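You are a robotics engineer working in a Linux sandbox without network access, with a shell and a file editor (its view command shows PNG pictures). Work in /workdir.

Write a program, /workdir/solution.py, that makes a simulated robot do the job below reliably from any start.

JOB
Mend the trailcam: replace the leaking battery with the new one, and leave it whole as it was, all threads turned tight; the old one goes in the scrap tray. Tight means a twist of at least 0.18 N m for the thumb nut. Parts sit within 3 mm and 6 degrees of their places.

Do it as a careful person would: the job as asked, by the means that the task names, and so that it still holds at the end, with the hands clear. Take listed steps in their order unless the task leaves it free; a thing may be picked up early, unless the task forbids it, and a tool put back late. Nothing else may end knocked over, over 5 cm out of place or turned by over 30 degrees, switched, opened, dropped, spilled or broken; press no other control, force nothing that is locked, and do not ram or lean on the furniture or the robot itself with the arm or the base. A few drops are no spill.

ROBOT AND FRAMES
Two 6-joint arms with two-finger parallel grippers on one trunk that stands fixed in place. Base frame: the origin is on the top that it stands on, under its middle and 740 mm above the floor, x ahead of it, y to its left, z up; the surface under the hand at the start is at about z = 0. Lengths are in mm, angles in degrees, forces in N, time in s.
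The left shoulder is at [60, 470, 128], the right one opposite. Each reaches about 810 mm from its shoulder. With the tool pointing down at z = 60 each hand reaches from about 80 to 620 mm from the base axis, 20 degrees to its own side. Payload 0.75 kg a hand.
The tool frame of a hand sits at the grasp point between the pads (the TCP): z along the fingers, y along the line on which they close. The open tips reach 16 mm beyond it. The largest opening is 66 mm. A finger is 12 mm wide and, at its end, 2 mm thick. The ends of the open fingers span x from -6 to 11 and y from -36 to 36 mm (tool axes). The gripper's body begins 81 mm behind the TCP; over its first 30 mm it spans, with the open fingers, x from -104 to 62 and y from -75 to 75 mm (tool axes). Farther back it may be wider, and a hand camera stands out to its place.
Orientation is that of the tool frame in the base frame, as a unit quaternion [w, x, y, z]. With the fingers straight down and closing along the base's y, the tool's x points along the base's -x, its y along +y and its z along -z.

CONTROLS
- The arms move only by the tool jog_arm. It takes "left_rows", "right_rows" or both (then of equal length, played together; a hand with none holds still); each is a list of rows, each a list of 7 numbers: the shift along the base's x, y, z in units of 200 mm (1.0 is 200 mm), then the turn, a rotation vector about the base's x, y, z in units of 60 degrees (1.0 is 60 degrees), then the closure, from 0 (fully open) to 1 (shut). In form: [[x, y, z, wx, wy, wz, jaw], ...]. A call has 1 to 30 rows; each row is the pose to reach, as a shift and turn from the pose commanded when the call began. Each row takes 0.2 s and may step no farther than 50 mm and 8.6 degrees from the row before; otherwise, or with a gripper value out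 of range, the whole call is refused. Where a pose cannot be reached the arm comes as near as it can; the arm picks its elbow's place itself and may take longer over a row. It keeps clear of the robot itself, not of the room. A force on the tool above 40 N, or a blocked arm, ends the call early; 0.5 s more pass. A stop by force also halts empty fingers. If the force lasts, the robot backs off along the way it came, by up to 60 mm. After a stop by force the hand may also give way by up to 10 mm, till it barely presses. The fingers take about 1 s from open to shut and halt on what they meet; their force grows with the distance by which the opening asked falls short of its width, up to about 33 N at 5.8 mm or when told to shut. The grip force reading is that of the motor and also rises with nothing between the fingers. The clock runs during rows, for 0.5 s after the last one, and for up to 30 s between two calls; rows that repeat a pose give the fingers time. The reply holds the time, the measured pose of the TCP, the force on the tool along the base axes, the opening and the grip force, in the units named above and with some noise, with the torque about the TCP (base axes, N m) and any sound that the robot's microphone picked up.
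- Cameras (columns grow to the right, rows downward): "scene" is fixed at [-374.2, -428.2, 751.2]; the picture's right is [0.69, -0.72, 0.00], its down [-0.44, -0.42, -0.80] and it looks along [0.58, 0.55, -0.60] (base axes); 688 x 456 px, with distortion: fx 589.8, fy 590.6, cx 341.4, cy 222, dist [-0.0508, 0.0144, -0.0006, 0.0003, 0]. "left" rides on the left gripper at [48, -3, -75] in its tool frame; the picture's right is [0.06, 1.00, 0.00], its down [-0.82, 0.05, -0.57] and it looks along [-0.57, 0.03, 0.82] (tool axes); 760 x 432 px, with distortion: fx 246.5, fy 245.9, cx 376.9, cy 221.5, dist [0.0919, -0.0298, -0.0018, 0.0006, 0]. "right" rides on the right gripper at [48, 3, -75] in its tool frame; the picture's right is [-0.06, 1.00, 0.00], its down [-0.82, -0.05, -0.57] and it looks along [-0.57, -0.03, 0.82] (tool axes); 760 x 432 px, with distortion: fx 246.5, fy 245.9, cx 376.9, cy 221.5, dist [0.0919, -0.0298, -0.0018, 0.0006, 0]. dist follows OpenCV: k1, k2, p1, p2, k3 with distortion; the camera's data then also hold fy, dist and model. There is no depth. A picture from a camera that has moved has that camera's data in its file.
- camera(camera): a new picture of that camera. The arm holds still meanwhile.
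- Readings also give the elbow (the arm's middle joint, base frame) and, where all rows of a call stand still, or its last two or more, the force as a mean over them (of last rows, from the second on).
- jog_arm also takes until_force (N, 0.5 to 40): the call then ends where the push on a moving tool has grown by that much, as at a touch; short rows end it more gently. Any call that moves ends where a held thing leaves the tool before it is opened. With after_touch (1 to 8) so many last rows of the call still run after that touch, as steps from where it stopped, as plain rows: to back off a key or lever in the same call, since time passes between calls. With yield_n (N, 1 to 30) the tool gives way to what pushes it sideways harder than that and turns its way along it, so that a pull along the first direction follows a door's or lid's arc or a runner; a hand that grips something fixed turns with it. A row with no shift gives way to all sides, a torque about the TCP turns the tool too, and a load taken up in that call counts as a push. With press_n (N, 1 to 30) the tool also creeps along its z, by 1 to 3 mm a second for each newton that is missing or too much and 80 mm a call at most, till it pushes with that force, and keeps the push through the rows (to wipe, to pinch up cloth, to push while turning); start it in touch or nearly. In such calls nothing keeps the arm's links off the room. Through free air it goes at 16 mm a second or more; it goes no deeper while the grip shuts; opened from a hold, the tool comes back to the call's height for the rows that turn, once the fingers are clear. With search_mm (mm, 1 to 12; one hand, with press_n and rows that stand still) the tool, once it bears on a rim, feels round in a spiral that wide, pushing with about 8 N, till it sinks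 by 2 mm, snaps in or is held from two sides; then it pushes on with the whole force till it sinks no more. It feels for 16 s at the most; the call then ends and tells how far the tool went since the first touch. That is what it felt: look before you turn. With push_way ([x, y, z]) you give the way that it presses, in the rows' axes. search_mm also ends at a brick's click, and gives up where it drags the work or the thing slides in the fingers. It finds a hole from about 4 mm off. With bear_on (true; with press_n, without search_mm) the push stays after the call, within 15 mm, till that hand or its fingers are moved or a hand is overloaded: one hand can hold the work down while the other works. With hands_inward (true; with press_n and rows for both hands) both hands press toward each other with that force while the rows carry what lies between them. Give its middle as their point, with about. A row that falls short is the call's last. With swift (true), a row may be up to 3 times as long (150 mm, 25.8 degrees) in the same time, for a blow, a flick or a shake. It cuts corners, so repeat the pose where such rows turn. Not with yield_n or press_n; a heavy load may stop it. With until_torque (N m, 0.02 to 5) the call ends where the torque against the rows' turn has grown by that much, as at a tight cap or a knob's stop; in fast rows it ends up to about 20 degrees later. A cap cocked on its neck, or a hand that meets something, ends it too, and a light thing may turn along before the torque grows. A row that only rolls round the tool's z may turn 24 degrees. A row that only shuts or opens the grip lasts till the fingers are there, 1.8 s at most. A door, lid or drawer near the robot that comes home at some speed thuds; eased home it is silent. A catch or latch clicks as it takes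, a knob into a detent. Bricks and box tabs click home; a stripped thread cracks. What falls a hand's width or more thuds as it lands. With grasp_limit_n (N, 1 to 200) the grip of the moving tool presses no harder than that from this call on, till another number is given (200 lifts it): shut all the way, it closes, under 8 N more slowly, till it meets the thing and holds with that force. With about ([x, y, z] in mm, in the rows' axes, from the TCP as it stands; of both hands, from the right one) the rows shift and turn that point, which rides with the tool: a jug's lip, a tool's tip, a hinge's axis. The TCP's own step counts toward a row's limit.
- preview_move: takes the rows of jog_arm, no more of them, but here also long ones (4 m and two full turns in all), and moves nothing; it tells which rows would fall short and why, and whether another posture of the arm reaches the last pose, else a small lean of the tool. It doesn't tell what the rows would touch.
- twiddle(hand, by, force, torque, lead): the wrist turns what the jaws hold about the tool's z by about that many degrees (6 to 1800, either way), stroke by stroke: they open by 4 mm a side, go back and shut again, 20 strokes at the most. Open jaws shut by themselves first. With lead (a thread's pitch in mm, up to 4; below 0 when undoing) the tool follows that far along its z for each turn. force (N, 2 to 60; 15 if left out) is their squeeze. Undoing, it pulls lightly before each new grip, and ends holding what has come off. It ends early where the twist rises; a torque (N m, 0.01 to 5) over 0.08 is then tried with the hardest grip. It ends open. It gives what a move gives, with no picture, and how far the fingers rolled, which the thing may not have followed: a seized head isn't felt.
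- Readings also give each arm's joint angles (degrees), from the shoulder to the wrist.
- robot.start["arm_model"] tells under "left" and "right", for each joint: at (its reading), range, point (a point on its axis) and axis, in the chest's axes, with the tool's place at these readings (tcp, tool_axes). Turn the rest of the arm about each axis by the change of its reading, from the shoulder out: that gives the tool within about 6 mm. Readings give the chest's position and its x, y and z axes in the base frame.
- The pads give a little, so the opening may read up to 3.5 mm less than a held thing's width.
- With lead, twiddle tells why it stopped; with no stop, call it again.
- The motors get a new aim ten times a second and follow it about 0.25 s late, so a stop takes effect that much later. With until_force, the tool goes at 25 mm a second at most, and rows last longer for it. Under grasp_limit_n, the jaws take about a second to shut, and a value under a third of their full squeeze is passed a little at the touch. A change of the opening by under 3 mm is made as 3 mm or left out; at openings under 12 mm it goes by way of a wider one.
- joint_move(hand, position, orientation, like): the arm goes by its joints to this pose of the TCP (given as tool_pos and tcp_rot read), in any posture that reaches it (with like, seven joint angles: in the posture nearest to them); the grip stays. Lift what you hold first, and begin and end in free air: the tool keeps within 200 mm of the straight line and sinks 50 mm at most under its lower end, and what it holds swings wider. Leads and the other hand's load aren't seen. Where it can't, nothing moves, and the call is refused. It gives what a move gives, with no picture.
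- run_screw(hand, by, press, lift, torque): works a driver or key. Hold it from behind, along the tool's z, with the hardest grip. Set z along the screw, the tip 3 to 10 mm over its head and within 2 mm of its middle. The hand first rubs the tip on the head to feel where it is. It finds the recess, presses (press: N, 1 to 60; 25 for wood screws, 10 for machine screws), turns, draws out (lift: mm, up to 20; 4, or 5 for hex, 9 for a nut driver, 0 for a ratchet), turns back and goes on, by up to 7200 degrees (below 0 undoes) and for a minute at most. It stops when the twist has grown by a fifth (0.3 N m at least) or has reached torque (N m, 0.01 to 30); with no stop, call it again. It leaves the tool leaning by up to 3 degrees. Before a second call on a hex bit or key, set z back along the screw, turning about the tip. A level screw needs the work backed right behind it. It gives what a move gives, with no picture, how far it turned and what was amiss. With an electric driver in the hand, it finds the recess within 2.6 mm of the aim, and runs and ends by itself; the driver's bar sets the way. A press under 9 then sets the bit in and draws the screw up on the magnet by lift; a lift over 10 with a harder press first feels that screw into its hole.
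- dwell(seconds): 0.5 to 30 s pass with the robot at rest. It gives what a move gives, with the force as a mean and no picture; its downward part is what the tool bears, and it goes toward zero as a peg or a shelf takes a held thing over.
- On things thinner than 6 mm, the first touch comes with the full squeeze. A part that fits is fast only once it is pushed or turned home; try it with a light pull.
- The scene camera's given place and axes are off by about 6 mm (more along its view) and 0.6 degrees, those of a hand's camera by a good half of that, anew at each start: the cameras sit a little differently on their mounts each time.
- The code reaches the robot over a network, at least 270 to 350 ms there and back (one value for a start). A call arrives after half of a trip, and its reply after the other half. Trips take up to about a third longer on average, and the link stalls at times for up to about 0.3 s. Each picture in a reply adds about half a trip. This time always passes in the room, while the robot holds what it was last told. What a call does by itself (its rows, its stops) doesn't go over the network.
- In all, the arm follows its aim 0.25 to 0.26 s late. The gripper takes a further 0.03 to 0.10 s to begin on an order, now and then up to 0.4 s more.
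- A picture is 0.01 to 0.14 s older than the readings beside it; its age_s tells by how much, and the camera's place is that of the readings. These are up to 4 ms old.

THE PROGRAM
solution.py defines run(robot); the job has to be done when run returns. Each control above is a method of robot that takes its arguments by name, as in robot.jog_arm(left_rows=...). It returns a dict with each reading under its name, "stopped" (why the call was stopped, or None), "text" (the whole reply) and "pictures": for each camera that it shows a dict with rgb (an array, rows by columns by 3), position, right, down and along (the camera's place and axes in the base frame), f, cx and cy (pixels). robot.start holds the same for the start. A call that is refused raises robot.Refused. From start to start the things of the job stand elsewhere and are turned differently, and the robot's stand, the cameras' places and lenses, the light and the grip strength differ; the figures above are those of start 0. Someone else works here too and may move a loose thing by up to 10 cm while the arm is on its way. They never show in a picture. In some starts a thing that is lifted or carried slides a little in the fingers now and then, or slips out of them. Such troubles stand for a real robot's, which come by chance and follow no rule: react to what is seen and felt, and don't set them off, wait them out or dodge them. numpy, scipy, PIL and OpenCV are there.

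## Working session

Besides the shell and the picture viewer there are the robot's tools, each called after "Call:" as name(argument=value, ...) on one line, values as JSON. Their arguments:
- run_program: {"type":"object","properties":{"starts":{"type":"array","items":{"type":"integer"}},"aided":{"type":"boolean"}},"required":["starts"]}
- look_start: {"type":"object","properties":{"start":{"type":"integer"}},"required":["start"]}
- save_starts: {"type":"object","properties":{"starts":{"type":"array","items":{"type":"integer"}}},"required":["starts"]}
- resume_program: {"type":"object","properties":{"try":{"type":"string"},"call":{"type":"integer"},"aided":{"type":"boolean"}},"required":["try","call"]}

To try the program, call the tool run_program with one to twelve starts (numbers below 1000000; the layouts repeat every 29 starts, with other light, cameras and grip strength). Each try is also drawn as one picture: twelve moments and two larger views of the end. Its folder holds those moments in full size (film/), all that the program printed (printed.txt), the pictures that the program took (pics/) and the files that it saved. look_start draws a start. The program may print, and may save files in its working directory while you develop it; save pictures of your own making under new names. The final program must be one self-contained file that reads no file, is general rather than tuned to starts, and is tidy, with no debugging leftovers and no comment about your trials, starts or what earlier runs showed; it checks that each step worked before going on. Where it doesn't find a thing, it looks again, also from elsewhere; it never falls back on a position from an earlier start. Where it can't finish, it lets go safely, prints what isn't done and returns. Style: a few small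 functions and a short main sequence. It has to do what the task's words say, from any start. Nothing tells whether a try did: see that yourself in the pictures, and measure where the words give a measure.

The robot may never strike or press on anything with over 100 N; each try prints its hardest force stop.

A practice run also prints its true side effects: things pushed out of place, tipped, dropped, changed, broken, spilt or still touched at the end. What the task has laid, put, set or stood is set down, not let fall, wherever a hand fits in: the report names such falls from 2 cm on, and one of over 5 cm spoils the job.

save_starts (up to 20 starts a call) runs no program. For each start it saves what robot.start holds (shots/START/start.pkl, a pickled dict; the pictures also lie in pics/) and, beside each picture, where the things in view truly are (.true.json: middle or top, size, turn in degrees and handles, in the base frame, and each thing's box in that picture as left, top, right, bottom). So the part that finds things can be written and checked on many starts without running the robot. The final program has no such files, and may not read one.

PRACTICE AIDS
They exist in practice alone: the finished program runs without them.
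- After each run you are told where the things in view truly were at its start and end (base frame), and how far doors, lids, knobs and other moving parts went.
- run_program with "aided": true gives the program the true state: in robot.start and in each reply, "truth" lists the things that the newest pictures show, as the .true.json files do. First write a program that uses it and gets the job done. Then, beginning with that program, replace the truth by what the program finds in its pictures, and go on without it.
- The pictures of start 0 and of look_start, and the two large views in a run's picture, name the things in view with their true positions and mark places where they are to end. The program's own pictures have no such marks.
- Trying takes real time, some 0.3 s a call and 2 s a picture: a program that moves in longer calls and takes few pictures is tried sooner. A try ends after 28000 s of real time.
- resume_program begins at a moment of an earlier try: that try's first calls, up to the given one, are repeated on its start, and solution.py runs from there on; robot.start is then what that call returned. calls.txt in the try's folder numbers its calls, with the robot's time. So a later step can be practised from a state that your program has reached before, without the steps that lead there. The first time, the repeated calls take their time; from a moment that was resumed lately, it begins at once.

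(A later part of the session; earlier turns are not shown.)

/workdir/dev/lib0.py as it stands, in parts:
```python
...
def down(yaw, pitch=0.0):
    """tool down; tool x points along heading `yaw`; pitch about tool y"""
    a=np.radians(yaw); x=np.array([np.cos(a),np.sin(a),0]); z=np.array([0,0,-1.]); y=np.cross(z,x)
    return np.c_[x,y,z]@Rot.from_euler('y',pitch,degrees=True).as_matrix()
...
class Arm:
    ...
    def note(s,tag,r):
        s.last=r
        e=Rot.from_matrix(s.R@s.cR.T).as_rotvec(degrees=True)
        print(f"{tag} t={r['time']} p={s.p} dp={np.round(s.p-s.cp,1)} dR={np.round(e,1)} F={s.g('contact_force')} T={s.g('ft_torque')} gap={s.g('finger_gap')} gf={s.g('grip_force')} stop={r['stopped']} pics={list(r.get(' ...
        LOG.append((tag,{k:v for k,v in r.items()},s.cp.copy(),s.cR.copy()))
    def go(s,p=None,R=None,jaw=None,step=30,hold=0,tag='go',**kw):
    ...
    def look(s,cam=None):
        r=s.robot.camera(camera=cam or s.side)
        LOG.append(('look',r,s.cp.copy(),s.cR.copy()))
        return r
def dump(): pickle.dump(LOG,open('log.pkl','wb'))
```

```bash
cd /workdir; ls runs/004_start4 runs/004_start4/pics; cut -c1-260 runs/004_start4/printed.txt | head -75
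```

```text
runs/004_start4:
calls.txt
film
film.png
log.pkl
pics
printed.txt
solution.py

runs/004_start4/pics:
000_left.json
000_left.png
000_right.json
000_right.png
000_scene.json
000_scene.png
002_left.json
002_left.png
004_left.json
004_left.png
007_left.json
007_left.png
011_left.json
011_left.png
013_left.json
013_left.png
015_left.json
015_left.png
018_left.json
018_left.png
020_left.json
020_left.png
022_left.json
022_left.png
025_left.json
025_left.png
026_scene.json
026_scene.png
065_left.json
065_left.png
[{'name': 'new battery', 'centre': [290.0, 237.0, 25.0], 'size': [26.0, 26.0, 50.0], 'yaw': -164.0, 'tilt': 0, 'foot_top_z': [0.0, 50.0]}, {'name': 'top cover', 'centre': [240.0, 70.0, 145.0], 'size': [136.0, 52.0, 40.0], 'yaw': -90.0, 'tilt': 0, 'foot_top_z':
go t=1.9 p=[271.2 470.3 261.2] dp=[1.2 0.3 1.2] dR=[ 0.1  0.1 -0.1] F=[5.7, -1.3, 6.2] T=[0.15, 0.29, 0.07] gap=66.0 gf=0.0 stop=None pics=[]
time: 1.9
left_tool_pos: [271.2, 470.3, 261.2]
left_tcp_rot: [0.173, 0.001, 0.985, 0.001]
left_contact_force: [5.7, -1.3, 6.2]
left_mean force: [4.52, -0.75, 5.46]
left_ft_torque: [0.15, 0.29, 0.07]
left_finger_gap: 66.0
left_grip_force: 0.0
left_joint angles: [0.0, -40.9, 0.0, 120.3, -0.1, 80.8, -0.2]
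left_elbow: [-92.0, 470.0, 394.0]
right_tool_pos: [301.1, -469.2, 325.3]
right_tcp_rot: [-0.005, -0.002, 1.0, 0.001]
right_contact_force: [-0.1, 1.0, 0.0]
right_mean force: [-0.35, 0.1, 0.62]
right_ft_torque: [-0.04, 0.07, -0.03]
right_finger_gap: 66.0
right_grip_force: 0.0
right_joint angles: [0.1, -19.1, 0.0, 90.8, 0.2, 108.9, -0.2]
right_elbow: [18.1, -470.1, 430.9]
left joints allow a turn about the tool's z of: [170.0, -170.0]
chest position: [0.0, -0.0, 128.2]
chest axes: [[1.0, 0.0, 0.0], [0.0, 1.0, 0.0], [0.0, 0.0, 1.0]]
dict_keys(['stopped', 'text', 'time', 'left_tool_pos', 'left_tcp_rot', 'left_contact_force', 'left_mean force', 'left_ft_torque', 'left_finger_gap', 'left_grip_force', 'left_joint angles', 'left_elbow', 'right_tool_pos', 'right_tcp_rot', 'right_contact_force',
taken
dict_keys(['stopped', 'text', 'taken', 'truth', 'pictures'])
go t=4.6 p=[328.5 420.8 203.6] dp=[-1.5  0.8  3.6] dR=[ 0.  -0.4 -0.1] F=[1.5, -1.0, 4.2] T=[0.11, 0.22, 0.02] gap=66.0 gf=0.0 stop=None pics=[]
go t=7.2 p=[324.5 519.2 199.7] dp=[-5.5 -0.8 -0.3] dR=[-0.3 -0.  -0.1] F=[-3.3, -2.0, -3.4] T=[0.19, -0.18, 0.01] gap=66.0 gf=0.1 stop=None pics=[]
go t=10.3 p=[258.9 401.6 299. ] dp=[-1.1  1.6 -1. ] dR=[ 0.2 -0.2 -0.1] F=[-5.8, 3.2, -8.7] T=[-0.05, -0.29, -0.01] gap=66.0 gf=0.1 stop=None pics=[]
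go t=13.9 p=[240.  172.6 297.9] dp=[ 0.   2.6 -2.1] dR=[0.2 0.7 0.1] F=[-4.9, 8.7, -9.2] T=[-0.17, -0.21, 0.05] gap=66.0 gf=0.0 stop=None pics=[]
go t=16.2 p=[237.9 129.  258. ] dp=[-2.1  3.  -2. ] dR=[ 0.3  0.8 -0.3] F=[-3.3, 7.2, -3.2] T=[0.29, 0.07, 0.01] gap=66.0 gf=0.1 stop=None pics=[]
go t=18.4 p=[238.6  72.2 257.1] dp=[-1.4  2.2 -2.9] dR=[ 0.1  0.6 -0.2] F=[-6.0, 13.3, -8.2] T=[-0.28, -0.06, -0.01] gap=66.0 gf=0.1 stop=None pics=[]
go t=20.7 p=[238.   15.9 258. ] dp=[-2.   1.9 -2. ] dR=[ 0.2  0.6 -0.2] F=[-6.8, 19.3, -10.7] T=[-0.27, -0.08, 0.0] gap=66.0 gf=0.0 stop=None pics=[]
go t=22.9 p=[239.2  12.6 201.9] dp=[ -0.8  -1.4 -13.1] dR=[1.1 1.  0. ] F=[8.9, -20.1, 6.1] T=[0.22, 0.16, -0.05] gap=66.0 gf=0.1 stop=None pics=[]
go t=25.2 p=[238.7  67.2 203.7] dp=[ -1.3  -2.8 -11.3] dR=[1. 1. 0.] F=[7.2, -15.6, 4.2] T=[0.24, 0.15, 0.0] gap=66.0 gf=0.0 stop=None pics=[]
go t=27.4 p=[240.2 124.1 206.8] dp=[ 0.2 -1.9 -8.2] dR=[0.6 1.  0.2] F=[6.9, -12.3, 3.3] T=[0.28, 0.14, 0.01] gap=66.0 gf=0.1 stop=None pics=[]
go t=29.7 p=[240.5 124.5 206.8] dp=[-0.5 -1.5 -8.2] dR=[ 0.7  1.1 -0.2] F=[5.3, -10.2, 1.0] T=[0.07, 0.01, 0.06] gap=66.0 gf=0.2 stop=None pics=[]
go t=30.8 p=[240.4 124.8 206.8] dp=[-1.6 -1.2 -8.2] dR=[0.7 1.1 0. ] F=[4.8, -9.2, 1.1] T=[0.1, 0.05, 0.02] gap=66.0 gf=0.0 stop=None pics=[]
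go t=31.8 p=[241.3 125.1 206.7] dp=[-1.7 -0.9 -8.3] dR=[ 0.7  1.1 -0.2] F=[2.3, -4.6, 0.2] T=[0.0, -0.01, 0.04] gap=66.0 gf=0.0 stop=None pics=[]
go t=32.9 p=[241.9 125.7 206.9] dp=[-2.1 -0.3 -8.1] dR=[ 0.7  0.9 -0.2] F=[2.4, -5.7, -0.9] T=[-0.07, -0.04, 0.01] gap=66.0 gf=0.0 stop=None pics=[]
go t=34.0 p=[243.3 126.3 207.3] dp=[-1.7  0.3 -7.7] dR=[0.6 0.9 0. ] F=[0.7, -0.3, -4.1] T=[-0.18, -0.09, -0.01] gap=66.0 gf=0.1 stop=None pics=[]
go t=35.1 p=[243.3 126.3 207.5] dp=[-0.7  0.3 -7.5] dR=[0.6 0.9 0. ] F=[3.3, -4.1, -1.9] T=[-0.18, -0.11, 0.0] gap=66.0 gf=0.1 stop=None pics=[]
go t=36.2 p=[243.3 126.3 207.6] dp=[ 0.3  0.3 -7.4] dR=[0.6 0.9 0. ] F=[1.5, -3.2, -1.2] T=[-0.16, -0.05, -0.03] gap=66.0 gf=0.1 stop=None pics=[]
go t=37.4 p=[243.2 126.3 207.8] dp=[ 1.2  0.3 -7.2] dR=[0.6 0.9 0. ] F=[3.6, -4.7, -1.5] T=[-0.19, -0.07, -0.01] gap=66.0 gf=0.1 stop=None pics=[]
go t=38.5 p=[242.6 126.  207.8] dp=[ 1.6  0.  -7.2] dR=[0.6 0.9 0. ] F=[4.9, -8.2, 0.1] T=[-0.12, -0.09, -0.05] gap=66.0 gf=0.0 stop=None pics=[]
go t=39.6 p=[241.3 125.4 207.8] dp=[ 1.3 -0.6 -7.2] dR=[0.6 0.9 0. ] F=[4.1, -7.6, -0.7] T=[-0.18, -0.1, 0.0] gap=66.0 gf=0.0 stop=None pics=[]
go t=40.6 p=[240.8 125.3 207.9] dp=[ 1.8 -0.7 -7.1] dR=[0.6 0.9 0. ] F=[5.3, -8.7, 1.0] T=[-0.09, -0.06, -0.02] gap=66.0 gf=0.0 stop=None pics=[]
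go t=41.7 p=[240.1 125.1 208. ] dp=[ 2.1 -0.9 -7. ] dR=[0.6 0.9 0. ] F=[6.3, -11.1, 4.1] T=[0.09, 0.08, 0.02] gap=66.0 gf=0.1 stop=None pics=[]
go t=42.8 p=[238.7 125.5 207.5] dp=[ 1.7 -0.5 -7.5] dR=[0.7 0.9 0. ] F=[6.4, -11.6, 3.4] T=[0.13, 0.06, -0.02] gap=66.0 gf=0.0 stop=None pics=[]
go t=43.9 p=[238.5 125.7 208. ] dp=[ 1.5 -1.3 -7. ] dR=[0.6 0.9 0. ] F=[6.2, -12.2, 3.0] T=[0.07, 0.03, 0.02] gap=66.0 gf=0.0 stop=None pics=[]
go t=45.0 p=[238.2 126.6 207.9] dp=[ 1.2 -1.4 -7.1] dR=[0.7 0.9 0. ] F=[7.0, -11.7, 4.0] T=[0.13, 0.08, -0.02] gap=66.0 gf=0.0 stop=None pics=[]
go t=46.1 p=[237.5 127.9 208.2] dp=[ 0.5 -1.1 -6.8] dR=[0.7 0.9 0. ] F=[7.2, -11.8, 3.6] T=[0.17, 0.08, 0.01] gap=66.0 gf=0.1 stop=None pics=[]
go t=47.2 p=[237.  128.8 208.1] dp=[ 0.  -1.2 -6.9] dR=[0.7 1.1 0. ] F=[7.0, -12.3, 3.7] T=[0.2, 0.12, -0.02] gap=66.0 gf=0.0 stop=None pics=[]
go t=48.3 p=[236.9 129.  208.6] dp=[-0.1 -2.  -6.4] dR=[0.6 0.9 0. ] F=[6.0, -11.9, 2.9] T=[0.04, 0.02, 0.01] gap=66.0 gf=0.1 stop=None pics=[]
go t=49.4 p=[236.7 129.3 208.9] dp=[-0.3 -0.7 -6.1] dR=[0.6 0.9 0. ] F=[5.3, -11.4, 3.3] T=[0.16, 0.05, -0.03] gap=66.0 gf=0.0 stop=None pics=[]
go t=50.4 p=[236.7 129.4 209. ] dp=[-0.3  0.4 -6. ] dR=[0.6 0.9 0. ] F=[2.7, -5.7, -0.4] T=[0.05, 0.04, 0.0] gap=66.0 gf=0.1 stop=None pics=[]
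go t=51.5 p=[236.7 129.4 209.1] dp=[-0.3  1.4 -5.9] dR=[0.6 0.9 0. ] F=[1.3, -2.4, -1.3] T=[-0.04, -0.01, -0.03] gap=66.0 gf=0.1 stop=None pics=[]
go t=52.6 p=[236.7 129.3 209.3] dp=[-0.3  2.3 -5.7] dR=[0.6 0.9 0. ] F=[-1.3, 3.0, -4.3] T=[-0.14, -0.1, -0.03] gap=66.0 gf=0.0 stop=None pics=[]
go t=53.7 p=[236.9 128.4 210.8] dp=[-0.1  2.4 -4.2] dR=[0.3 0.8 0. ] F=[-3.9, 7.0, -5.6] T=[-0.23, -0.14, -0.02] gap=66.0 gf=0.1 stop=None pics=[]
go t=54.8 p=[236.3 127.8 211. ] dp=[-0.7  2.8 -4. ] dR=[0.3 0.6 0. ] F=[-2.7, 6.3, -4.8] T=[-0.21, -0.09, -0.02] gap=66.0 gf=0.1 stop=None pics=[]
go t=55.9 p=[236.2 126.8 212.3] dp=[-0.8  2.8 -2.7] dR=[0.1 0.6 0. ] F=[-3.3, 9.8, -4.9] T=[-0.18, -0.11, -0.01] gap=66.0 gf=0.1 stop=None pics=[]
go t=57.0 p=[236.  126.3 212.2] dp=[-1.   3.3 -2.8] dR=[0.1 0.6 0. ] F=[-4.8, 9.3, -5.0] T=[-0.13, -0.07, 0.01] gap=66.0 gf=0.1 stop=None pics=[]
go t=58.1 p=[236.  125.6 213.2] dp=[-1.   2.6 -2.8] dR=[0.1 0.6 0. ] F=[-4.5, 9.6, -4.9] T=[-0.24, -0.09, -0.05] gap=66.0 gf=0.0 stop=None pics=[]
go t=59.1 p=[235.9 125.7 213.9] dp=[-1.1  2.7 -3.1] dR=[0.1 0.6 0. ] F=[-5.2, 9.1, -5.6] T=[-0.27, -0.11, 0.0] gap=66.0 gf=0.1 stop=None pics=[]
go t=60.2 p=[235.9 125.5 215.6] dp=[-1.1  2.5 -2.4] dR=[0.1 0.6 0. ] F=[-4.4, 9.7, -5.8] T=[-0.24, -0.11, -0.04] gap=66.0 gf=0.0 stop=None pics=[]
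go t=61.3 p=[236.  125.3 215.8] dp=[-1.   2.3 -3.2] dR=[0.1 0.6 0. ] F=[-4.8, 9.7, -4.8] T=[-0.22, -0.06, -0.02] gap=66.0 gf=0.1 stop=None pics=[]
go t=62.4 p=[236.1 125.2 217.1] dp=[-0.9  2.2 -2.9] dR=[0.1 0.6 0. ] F=[-5.5, 10.3, -6.0] T=[-0.23, -0.15, -0.04] gap=66.0 gf=0.1 stop=None pics=[]
go t=65.3 p=[236.2 124.9 217.5] dp=[-0.8  1.9 -2.5] dR=[0.  0.6 0. ] F=[-3.2, 5.5, -3.2] T=[0.07, 0.06, -0.06] gap=0.0 gf=23.2 stop=None pics=[]
```

View /workdir/runs/004_start4/film.png

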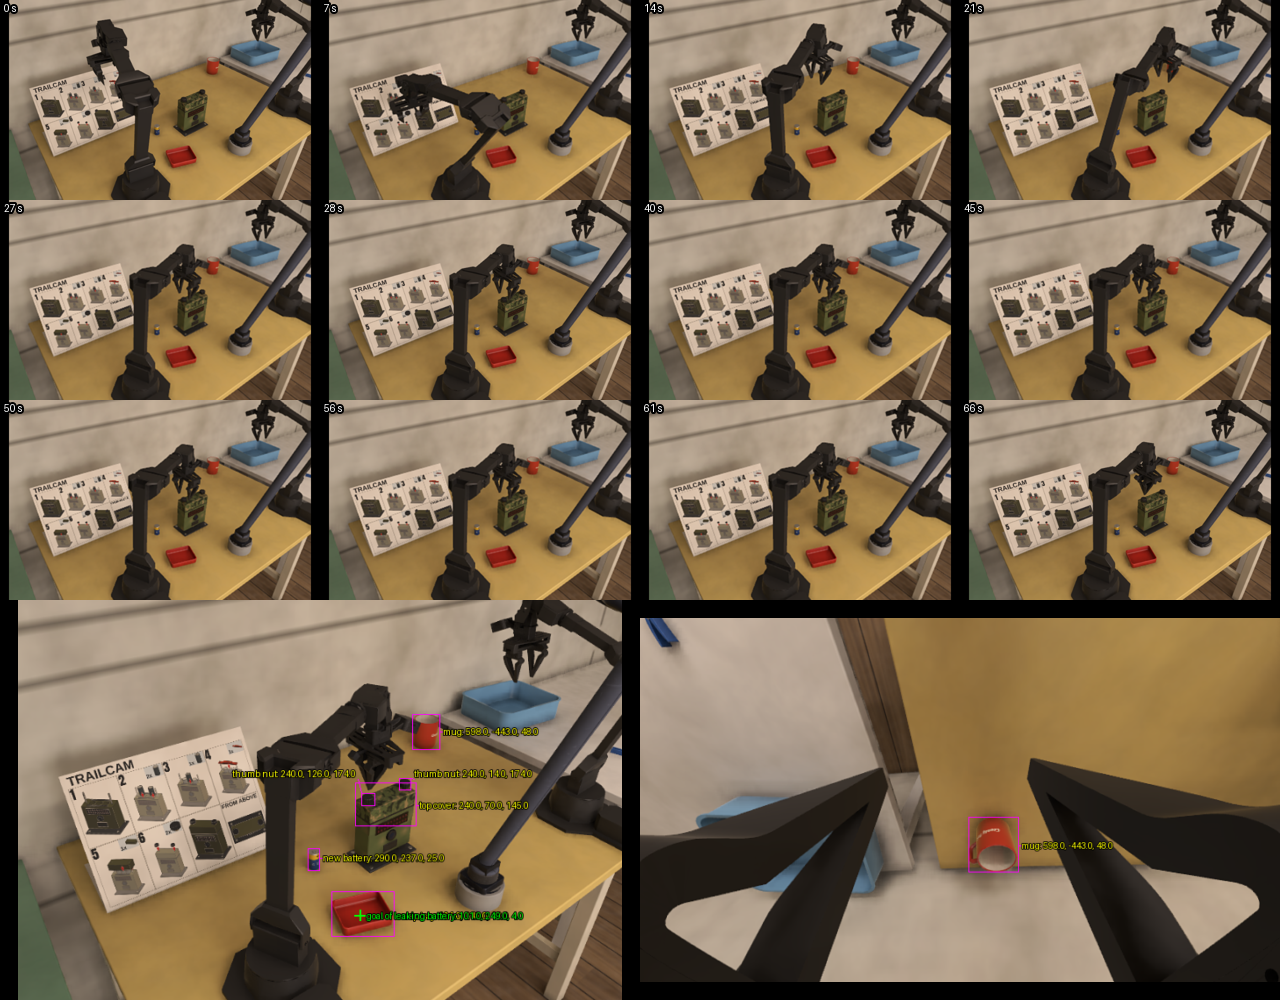

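```bash
cd /workdir; cat > dev/mont.py <<'EOF'
import sys
from PIL import Image,ImageDraw
# usage: mont.py out cols [rot] [crop=l,t,r,b] [scale=s] files...
a=sys.argv[1:]; out=a.pop(0); cols=int(a.pop(0)); rot=False; crop=None; sc=1
fs=[]
for x in a:
    if x=='rot': rot=True
    elif x.startswith('crop='): crop=tuple(map(int,x[5:].split(',')))
    elif x.startswith('scale='): sc=float(x[6:])
    else: fs.append(x)
ims=[]
for f in fs:
    im=Image.open(f).convert('RGB')
    if crop: im=im.crop(crop)
    if rot: im=im.rotate(180)
    if sc!=1: im=im.resize((int(im.width*sc),int(im.height*sc)),Image.LANCZOS)
    ImageDraw.Draw(im).text((3,3),'/'.join(f.split('/')[-3::2]),fill='cyan'); ims.append(im)
w=max(i.width for i in ims); h=max(i.height for i in ims)
M=Image.new('RGB',(w*cols,h*((len(ims)+cols-1)//cols)))
for k,i in enumerate(ims): M.paste(i,(k%cols*w,k//cols*h))
M.save(out)
EOF
P=runs/004_start4/pics; python3 dev/mont.py pics/a.png 2 rot $P/004_left.png $P/007_left.png; python3 dev/mont.py pics/b.png 2 $P/011_left.png $P/015_left.png $P/020_left.png $P/022_left.png $P/025_left.png $P/065_left.png; cat runs/004_start4/calls.txt | head -8 | cut -c1-200
```

```text
1 1.9 s jog_arm
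2 2.3 s camera
3 4.6 s jog_arm
4 5.0 s camera
5 7.2 s jog_arm
6 7.6 s camera
7 10.3 s jog_arm
8 13.9 s jog_arm
```

View /workdir/pics/a.png

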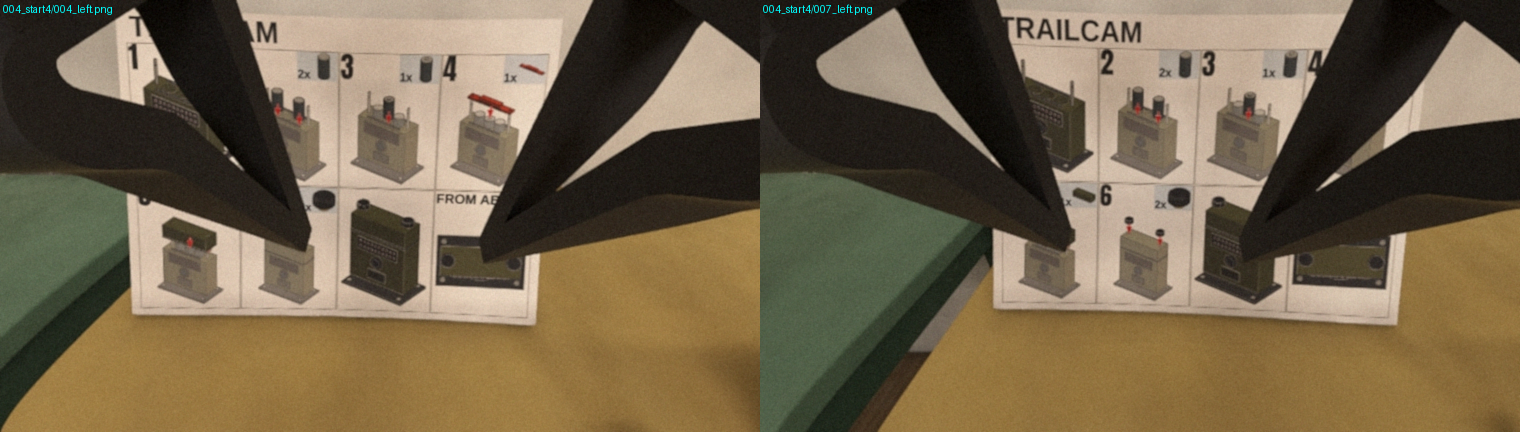

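View /workdir/pics/b.png

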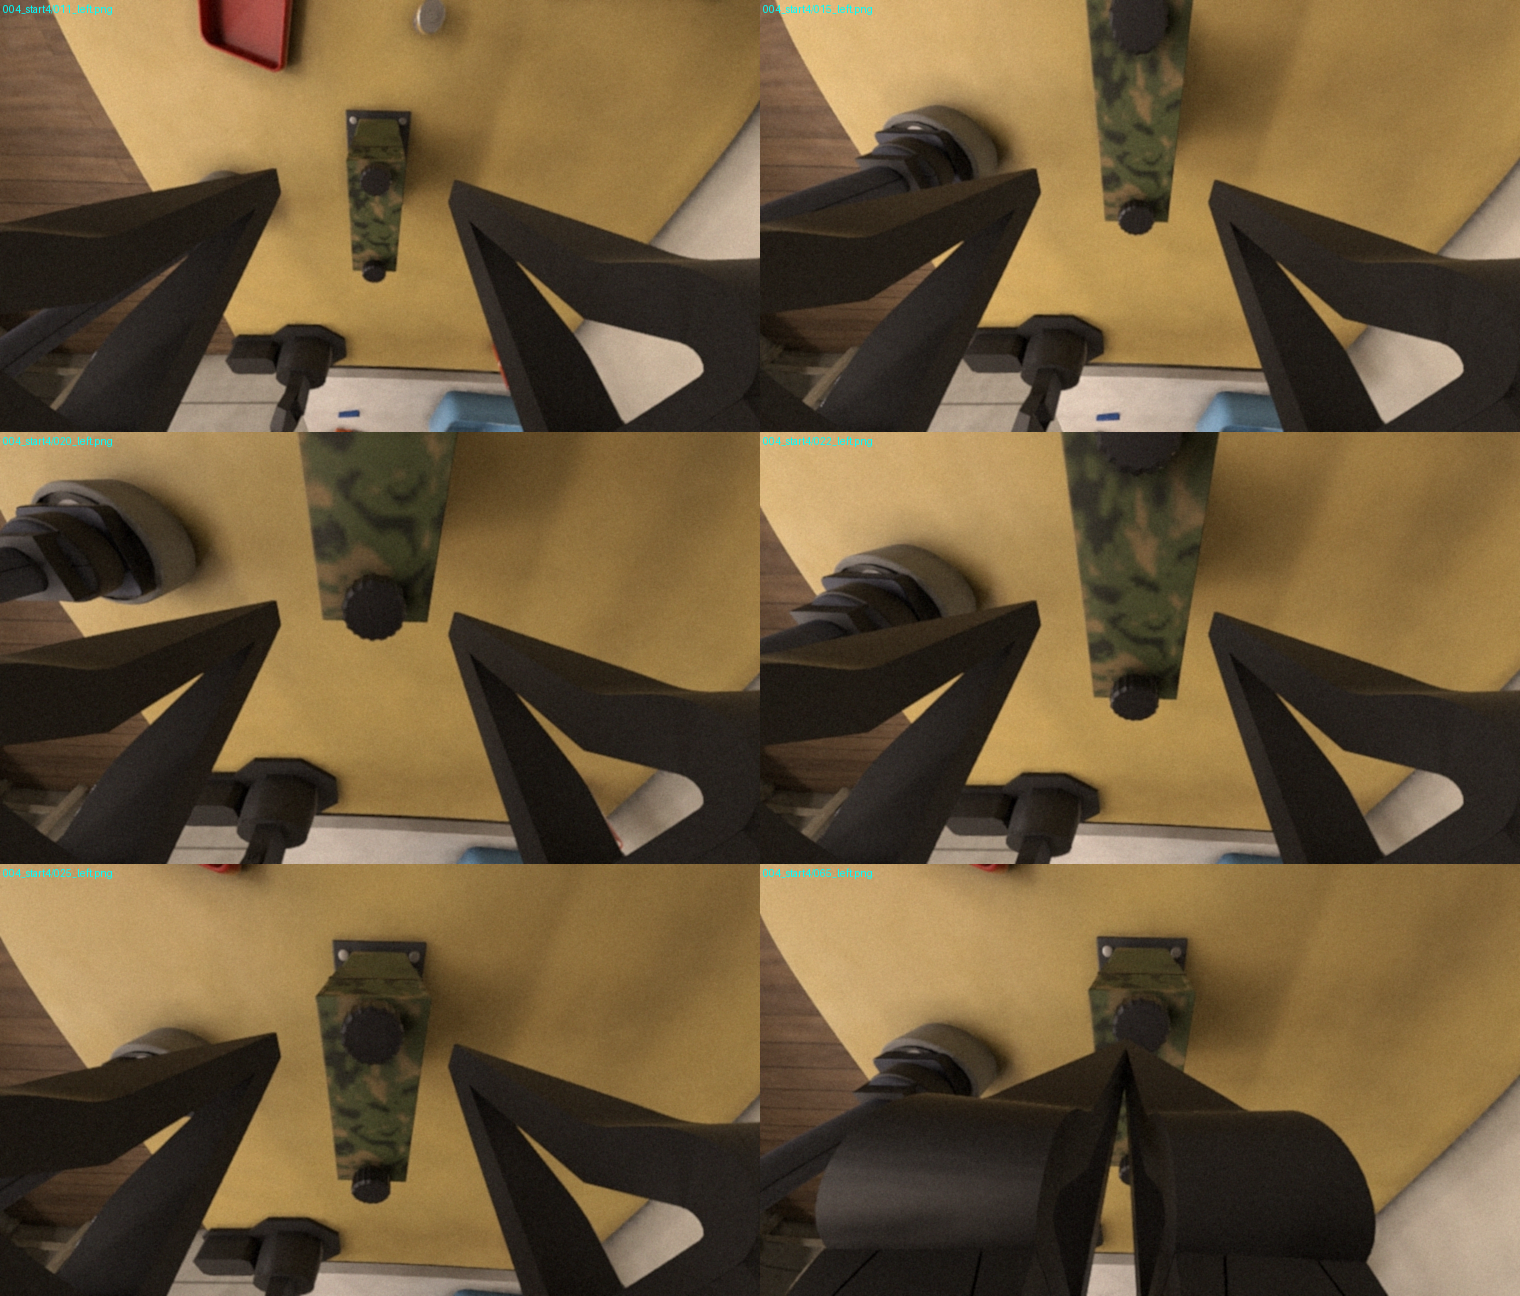

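```bash
cd /workdir; cat > dev/vis0.py <<'EOF'
import numpy as np, cv2, json, pickle
from PIL import Image
from scipy.spatial.transform import Rotation as Rot
def load(path):
    d=json.load(open(path[:-4]+'.json')); d={k:(np.array(v) if isinstance(v,list) else v) for k,v in d.items()}
    d['rgb']=np.array(Image.open(path).convert('RGB')); return d
def KD(c): return np.array([[c['f'],0,c['cx']],[0,c['fy'],c['cy']],[0,0,1.]]),np.array(c['dist'],float)
def pose(c): return np.c_[c['right'],c['down'],c['along']],np.array(c['position'],float)
def proj(c,P,Rp=None):
    R,p=Rp or pose(c); K,D=KD(c)
    X=(np.atleast_2d(P)-p)@R
    return cv2.projectPoints(X.astype(float),np.zeros(3),np.zeros(3),K,D)[0][:,0]
def ray(c,uv,Rp=None):
    R,p=Rp or pose(c); K,D=KD(c)
    n=cv2.undistortPointsIter(np.array(uv,float).reshape(-1,1,2),K,D,None,None,(3,50,1e-9))[:,0] if hasattr(cv2,'undistortPointsIter') else cv2.undistortPoints(np.array(uv,float).reshape(-1,1,2),K,D)[:,0]
    return np.c_[n,np.ones(len(n))]@R.T
def onz(c,uv,z,Rp=None):
    R,p=Rp or pose(c); d=ray(c,uv,Rp); return p+d*((z-p[2])/d[:,2])[:,None]
def box(cx,cy,sx,sy,z0,z1):
    c=[(cx+a*sx/2,cy+b*sy/2) for a,b in((-1,-1),(1,-1),(1,1),(-1,1))]; E=[]
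    for i in range(4):
        a,b=c[i],c[(i+1)%4]
        E+=[((*a,z0),(*b,z0)),((*a,z1),(*b,z1)),((*a,z0),(*a,z1))]
    return [np.linspace(a,b,12) for a,b in E]
def circ(x,y,z,r):
    t=np.linspace(0,2*np.pi,40); return [np.c_[x+r*np.cos(t),y+r*np.sin(t),z+0*t]]
def draw(c,lines,Rp=None,s=2,col=(0,255,255),im=None):
    if im is None: im=cv2.resize(c['rgb'],None,fx=s,fy=s,interpolation=cv2.INTER_CUBIC)
    for L in lines:
        uv=(proj(c,L,Rp)+.5)*s-.5
        cv2.polylines(im,[np.round(np.clip(uv,-1e4,1e4)*16).astype(np.int32)],False,col,1,cv2.LINE_AA,4)
    return im
EOF
cat > dev/t1.py <<'EOF'
from vis0 import *
print(cv2.__version__)
import scipy; print(scipy.__version__,np.__version__)
P='/workdir/runs/004_start4/pics/'
ims=[]
for n in ['011','025']:
    c=load(P+n+'_left.png')
    L=box(240,70,52,136,125,165)+circ(240,126,182,13.5)+circ(240,14,182,13.5)+circ(290,237,50,13)+circ(290,237,0,13)+box(240,70,52,136,0,125)
    ims.append(draw(c,L,s=3)[0:1100,750:1500])
Image.fromarray(np.hstack(ims)).save('/workdir/pics/a.png')
EOF
cd dev; python3 t1.py
```

```text
4.12.0
1.16.1 2.3.5
```

View /workdir/pics/a.png

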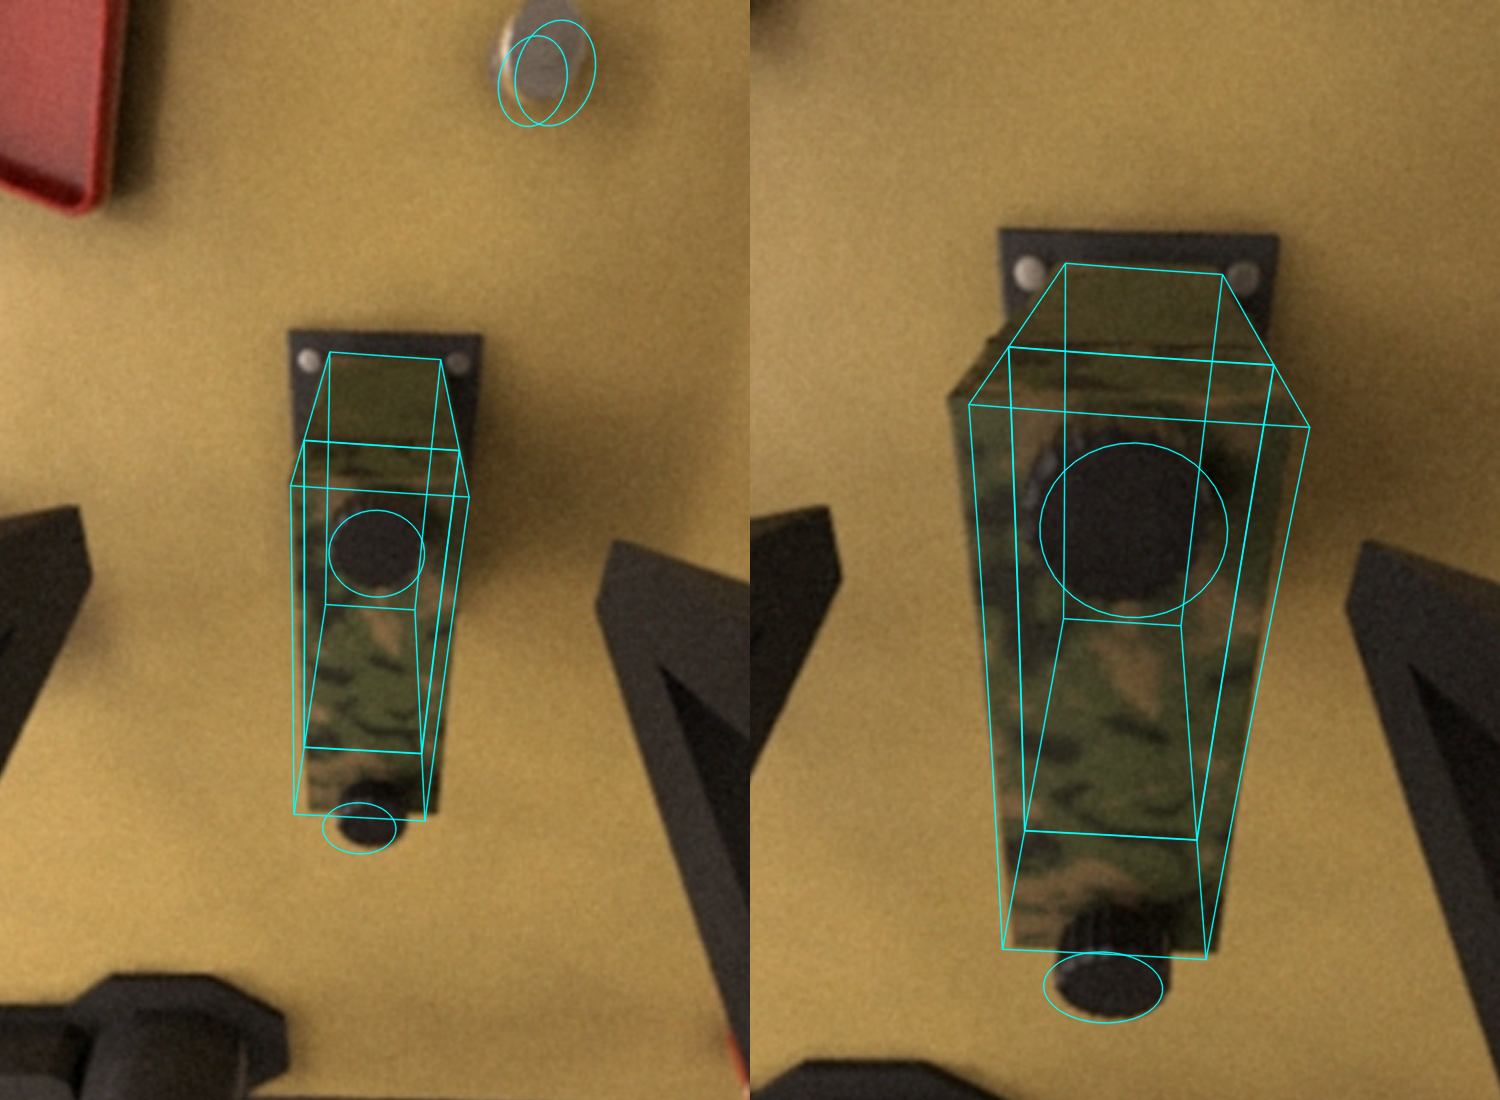

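```bash
cd /workdir; cat >> dev/lib0.py <<'EOF'
def settle(a,p,R=None,tol=0.7,n=8,tag='settle'):
    p=np.array(p,float); R=a.want if R is None else R; a.want=R
    for i in range(n):
        e=p-a.p; w=Rot.from_matrix(R@a.R.T)
        if np.abs(e).max()<tol and w.magnitude()<np.radians(.5): break
        a.go(a.cp+e,w.as_matrix()@a.cR,tag=tag,step=15 if np.linalg.norm(e)<60 else 35)
def call(a,name,**kw):
    r=getattr(a.robot,name)(**kw); a.note(name,r)
    print('   ',{k:v for k,v in r.items() if not k.startswith(('left_','right_','chest')) and k not in('text','pictures','truth','time')})
    return r
def truth(r):
    for t in r.get('truth',[]): print('    T',t)
EOF
cat dev/lib0.py > solution.py; cat >> solution.py <<'EOF'
def run(robot):
    a=Arm(robot,'left')
    try:
        a.go([240,170,300],down(90),hold=2)
        settle(a,[238,128,215],down(90)); a.look()
        a.go(jaw=0.35,hold=3)
        settle(a,[238,128,195]);
        settle(a,[238,128,185]); a.look()
        a.go(jaw=1,hold=3,grasp_limit_n=15); a.look()
        r=call(a,'twiddle',hand='left',by=-360,force=30,torque=1.0,lead=-1.0); print(r['text']); truth(a.look())
        r=call(a,'twiddle',hand='left',by=-1800,force=20,lead=-1.0); print(r['text']); truth(a.look())
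        a.look('scene')
    finally: dump()
EOF
```

```text
(no output)
```

Call:
run_program(starts=[4], aided=true)

```text
start 4: the program ran to its end; ended at 131 s after 24 calls; force stops 0; side effects: none; picture: runs/005_start4/film.png
truly, at the start (base frame, mm): new battery middle [290.0, 237.0, 25.0], turned -164.0 degrees; top cover middle [240.0, 70.0, 145.0], turned -90.0 degrees; thumb nut middle [240.0, 126.0, 174.0], turned -90.0 degrees; thumb nut middle [240.0, 14.0, 174.0], turned -90.0 degrees; cam scrap top [101.0, 249.0, 4.0], turned -108.0 degrees; leaflet middle [513.0, 471.0, 133.0], turned -91.0 degrees; mug middle [598.0, -443.0, 48.0], turned -60.0 degrees; scrap tray middle [101.0, 249.0, 13.0], turned -108.0 degrees
truly, at the end (base frame, mm): new battery middle [290.0, 237.0, 25.0], turned -164.0 degrees; top cover middle [240.0, 70.0, 145.0], turned -90.0 degrees; thumb nut middle [240.0, 126.0, 175.0], turned 36.0 degrees; thumb nut middle [240.0, 14.0, 174.0], turned -90.0 degrees; cam scrap top [101.0, 249.0, 4.0], turned -108.0 degrees; scrap tray middle [101.0, 249.0, 13.0], turned -108.0 degrees; mug middle [598.0, -443.0, 48.0], turned -60.0 degrees; leaflet middle [513.0, 471.0, 133.0], turned -91.0 degrees
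9.0, 13.0], 'size': [110.0, 85.0, 25.0], 'yaw': -108.0, 'tilt': 0, 'foot_top_z': [0.0, 25.0]}
    T {'name': 'mug', 'centre': [598.0, -443.0, 48.0], 'size': [112.0, 78.0, 95.0], 'yaw': -60.0, 'tilt': 0, 'foot_top_z': [0.0, 95.0]}
    T {'name': 'leaflet', 'centre': [513.0, 471.0, 133.0], 'size': [420.0, 193.0, 265.0], 'yaw': -91.0, 'tilt': 0, 'foot_top_z': [0.0, 265.0]}
twiddle t=129.2 p=[241.3 129.2 184.2] dp=[2.9 2.2 0.6] dR=[-1.000e-01 -3.000e-01 -1.577e+02] F=[0.6, -1.9, 2.7] T=[0.18, 0.1, -0.01] gap=65.5 gf=0.0 stop=None pics=[]
    {'stopped': None, 'fingers rolled': -131.0, 'strokes': 3}
time: 129.2
left_tool_pos: [241.3, 129.2, 184.2]
left_tcp_rot: [0.008, 0.83, -0.557, 0.001]
left_contact_force: [0.6, -1.9, 2.7]
left_mean force: [1.27, -1.57, 1.51]
left_ft_torque: [0.18, 0.1, -0.01]
left_finger_gap: 65.5
left_grip_force: 0.0
left_joint angles: [61.6, 5.2, 0.0, 92.0, 0.8, 82.2, 173.7]
left_elbow: [101.0, 394.1, 421.1]
right_tool_pos: [301.3, -469.3, 325.0]
right_tcp_rot: [-0.005, -0.002, 1.0, 0.002]
right_contact_force: [-0.5, 0.1, -0.8]
right_mean force: [0.11, -0.13, 0.0]
right_ft_torque: [-0.01, 0.0, -0.02]
right_finger_gap: 66.0
right_grip_force: 0.0
right_joint angles: [0.0, -19.0, 0.0, 90.8, 0.2, 108.9, -0.2]
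right_elbow: [18.1, -470.1, 430.9]
chest position: [0.0, -0.0, 128.2]
chest axes: [[1.0, 0.0, 0.0], [0.0, 1.0, 0.0], [0.0, 0.0, 1.0]]
fingers rolled: -131.0
strokes: 3
    T {'name': 'new battery', 'centre': [290.0, 237.0, 25.0], 'size': [26.0, 26.0, 50.0], 'yaw': -164.0, 'tilt': 0, 'foot_top_z': [0.0, 50.0]}
    T {'name': 'top cover', 'centre': [240.0, 70.0, 145.0], 'size': [136.0, 52.0, 40.0], 'yaw': -90.0, 'tilt': 0, 'foot_top_z': [125.0, 165.0]}
    T {'name': 'thumb nut', 'centre': [240.0, 126.0, 175.0], 'size': [27.0, 27.0, 18.0], 'yaw': 36.0, 'tilt': 0, 'foot_top_z': [166.0, 184.0]}
    T {'name': 'thumb nut', 'centre': [240.0, 14.0, 174.0], 'size': [27.0, 27.0, 18.0], 'yaw': -90.0, 'tilt': 0, 'foot_top_z': [165.0, 182.0]}
    T {'name': 'cam scrap', 'top': [101.0, 249.0, 4.0], 'size': [104.0, 79.0], 'yaw': -108.0}
    T {'name': 'scrap tray', 'centre': [101.0, 249.0, 13.0], 'size': [110.0, 85.0, 25.0], 'yaw': -108.0, 'tilt': 0, 'foot_top_z': [0.0, 25.0]}
    T {'name': 'mug', 'centre': [598.0, -443.0, 48.0], 'size': [112.0, 78.0, 95.0], 'yaw': -60.0, 'tilt': 0, 'foot_top_z': [0.0, 95.0]}
    T {'name': 'leaflet', 'centre': [513.0, 471.0, 133.0], 'size': [420.0, 193.0, 265.0], 'yaw': -91.0, 'tilt': 0, 'foot_top_z': [0.0, 265.0]}
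```

```bash
cd /workdir; grep -v -e '^    T' -e '^right' -e '^chest' runs/005_start4/printed.txt | cut -c1-220; ls runs/005_start4/pics/*png; P=runs/005_start4/pics; python3 dev/mont.py pics/b.png 2 $(ls $P/*left.png | tail -n +2)
```

```text
go t=3.7 p=[239.7 172.3 297.9] dp=[-0.3  2.3 -2.1] dR=[0.2 0.7 0.5] F=[-4.1, 7.9, -5.5] T=[0.27, 0.08, 0.07] gap=66.0 gf=0.0 stop=None pics=[]
settle t=5.2 p=[238.4 127.  220.1] dp=[0.1 1.3 3. ] dR=[-0.5  0.5 -0. ] F=[0.8, -1.1, 4.6] T=[0.15, 0.19, -0.03] gap=66.0 gf=0.1 stop=None pics=[]
settle t=6.5 p=[237.7 127.4 213.5] dp=[-0.2  0.7  1.5] dR=[-0.5  0.2  0.1] F=[0.3, 1.4, 2.6] T=[-0.11, 0.01, -0.01] gap=66.0 gf=0.0 stop=None pics=[]
settle t=7.5 p=[237.4 127.9 212.4] dp=[-0.8  0.6 -1.1] dR=[-0.2  0.1  0.2] F=[-1.5, 3.0, 0.6] T=[-0.24, -0.14, 0.01] gap=66.0 gf=0.2 stop=None pics=[]
settle t=8.6 p=[236.9 128.  212.4] dp=[-1.9  0.6 -3.7] dR=[-0.   0.5 -0.2] F=[-0.6, 0.0, -1.0] T=[-0.09, -0.21, 0.04] gap=66.0 gf=0.0 stop=None pics=[]
settle t=9.7 p=[236.6 128.5 213.6] dp=[-3.3  1.1 -5.1] dR=[ 0.4  1.1 -0.6] F=[-3.3, 5.7, -5.3] T=[-0.26, -0.12, 0.0] gap=66.0 gf=0.1 stop=None pics=[]
settle t=10.8 p=[238.  128.7 214.1] dp=[-3.3  1.8 -6. ] dR=[ 0.8  1.1 -0.2] F=[-1.6, 1.9, -2.9] T=[0.16, 0.19, -0.02] gap=66.0 gf=0.1 stop=None pics=[]
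settle t=11.9 p=[238.7 127.6 214.2] dp=[-2.6  1.4 -6.8] dR=[0.9 1.1 0.1] F=[-0.6, -0.5, -2.9] T=[0.2, 0.14, 0.0] gap=66.0 gf=0.0 stop=None pics=[]
settle t=13.0 p=[238.6 127.5 214.4] dp=[-2.   0.9 -7.4] dR=[ 0.9  0.9 -0. ] F=[0.0, -0.2, -1.7] T=[0.09, -0.09, 0.04] gap=66.0 gf=0.1 stop=None pics=[]
go t=15.4 p=[238.7 127.2 214.8] dp=[-1.9  0.6 -7. ] dR=[ 0.8  1.  -0. ] F=[1.0, -2.6, -1.6] T=[0.11, -0.09, -0.01] gap=43.0 gf=0.0 stop=None pics=[]
settle t=16.7 p=[239.4 126.8 198.5] dp=[-0.5 -0.6 -3.5] dR=[ 0.3  0.6 -0.1] F=[3.7, -8.2, 3.7] T=[0.25, 0.01, 0.01] gap=43.0 gf=0.1 stop=None pics=[]
settle t=17.8 p=[238.4 128.3 194.7] dp=[-0.1 -0.3 -3.8] dR=[ 0.1  0.6 -0.2] F=[4.3, -8.0, 3.4] T=[0.14, -0.05, 0.03] gap=43.0 gf=0.0 stop=None pics=[]
settle t=18.9 p=[237.9 128.9 188.5] dp=[-0.2  0.6 -0.3] dR=[-0.1  0.6  0.1] F=[2.1, -3.2, 4.1] T=[0.28, 0.02, 0.01] gap=43.0 gf=0.0 stop=None pics=[]
settle t=19.9 p=[237.8 128.4 186.7] dp=[-0.4  1.   1.4] dR=[-0.4  0.6  0. ] F=[0.8, -0.7, 5.0] T=[0.23, 0.13, 0.0] gap=43.0 gf=0.1 stop=None pics=[]
settle t=21.0 p=[238.  128.7 185. ] dp=[-0.4  1.7  1.4] dR=[-0.6  0.5  0. ] F=[1.6, -2.0, 5.0] T=[0.18, 0.21, 0.0] gap=43.0 gf=0.0 stop=None pics=[]
go t=24.2 p=[241.5 129.1 183. ] dp=[ 3.1  2.1 -0.6] dR=[-0.2  0.1  0.4] F=[-0.2, 4.4, 0.6] T=[-0.24, -0.32, 0.01] gap=26.2 gf=13.0 stop=None pics=[]
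twiddle t=61.8 p=[241.6 128.5 184.7] dp=[3.2 1.5 1.1] dR=[ -1.3  -0.5 177.7] F=[2.3, -4.0, 2.9] T=[0.19, 0.16, -0.05] gap=40.8 gf=0.0 stop=None pics=[]
    {'stopped': None, 'fingers rolled': -360.0, 'strokes': 4}
time: 61.8
left_tool_pos: [241.6, 128.5, 184.7]
left_tcp_rot: [0.001, -0.693, 0.721, -0.002]
left_contact_force: [2.3, -4.0, 2.9]
left_mean force: [1.93, -4.08, 2.76]
left_ft_torque: [0.19, 0.16, -0.05]
left_finger_gap: 40.8
left_grip_force: 0.0
left_joint angles: [62.0, 5.6, 0.0, 91.3, -0.1, 82.9, 149.7]
left_elbow: [102.0, 392.0, 420.9]
fingers rolled: -360.0
strokes: 4
twiddle t=129.2 p=[241.3 129.2 184.2] dp=[2.9 2.2 0.6] dR=[-1.000e-01 -3.000e-01 -1.577e+02] F=[0.6, -1.9, 2.7] T=[0.18, 0.1, -0.01] gap=65.5 gf=0.0 stop=None pics=[]
    {'stopped': None, 'fingers rolled': -131.0, 'strokes': 3}
time: 129.2
left_tool_pos: [241.3, 129.2, 184.2]
left_tcp_rot: [0.008, 0.83, -0.557, 0.001]
left_contact_force: [0.6, -1.9, 2.7]
left_mean force: [1.27, -1.57, 1.51]
left_ft_torque: [0.18, 0.1, -0.01]
left_finger_gap: 65.5
left_grip_force: 0.0
left_joint angles: [61.6, 5.2, 0.0, 92.0, 0.8, 82.2, 173.7]
left_elbow: [101.0, 394.1, 421.1]
fingers rolled: -131.0
strokes: 3
runs/005_start4/pics/000_left.png
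runs/005_start4/pics/000_right.png
runs/005_start4/pics/000_scene.png
runs/005_start4/pics/012_left.png
runs/005_start4/pics/020_left.png
runs/005_start4/pics/023_left.png
runs/005_start4/pics/026_left.png
runs/005_start4/pics/029_left.png
runs/005_start4/pics/030_scene.png
```

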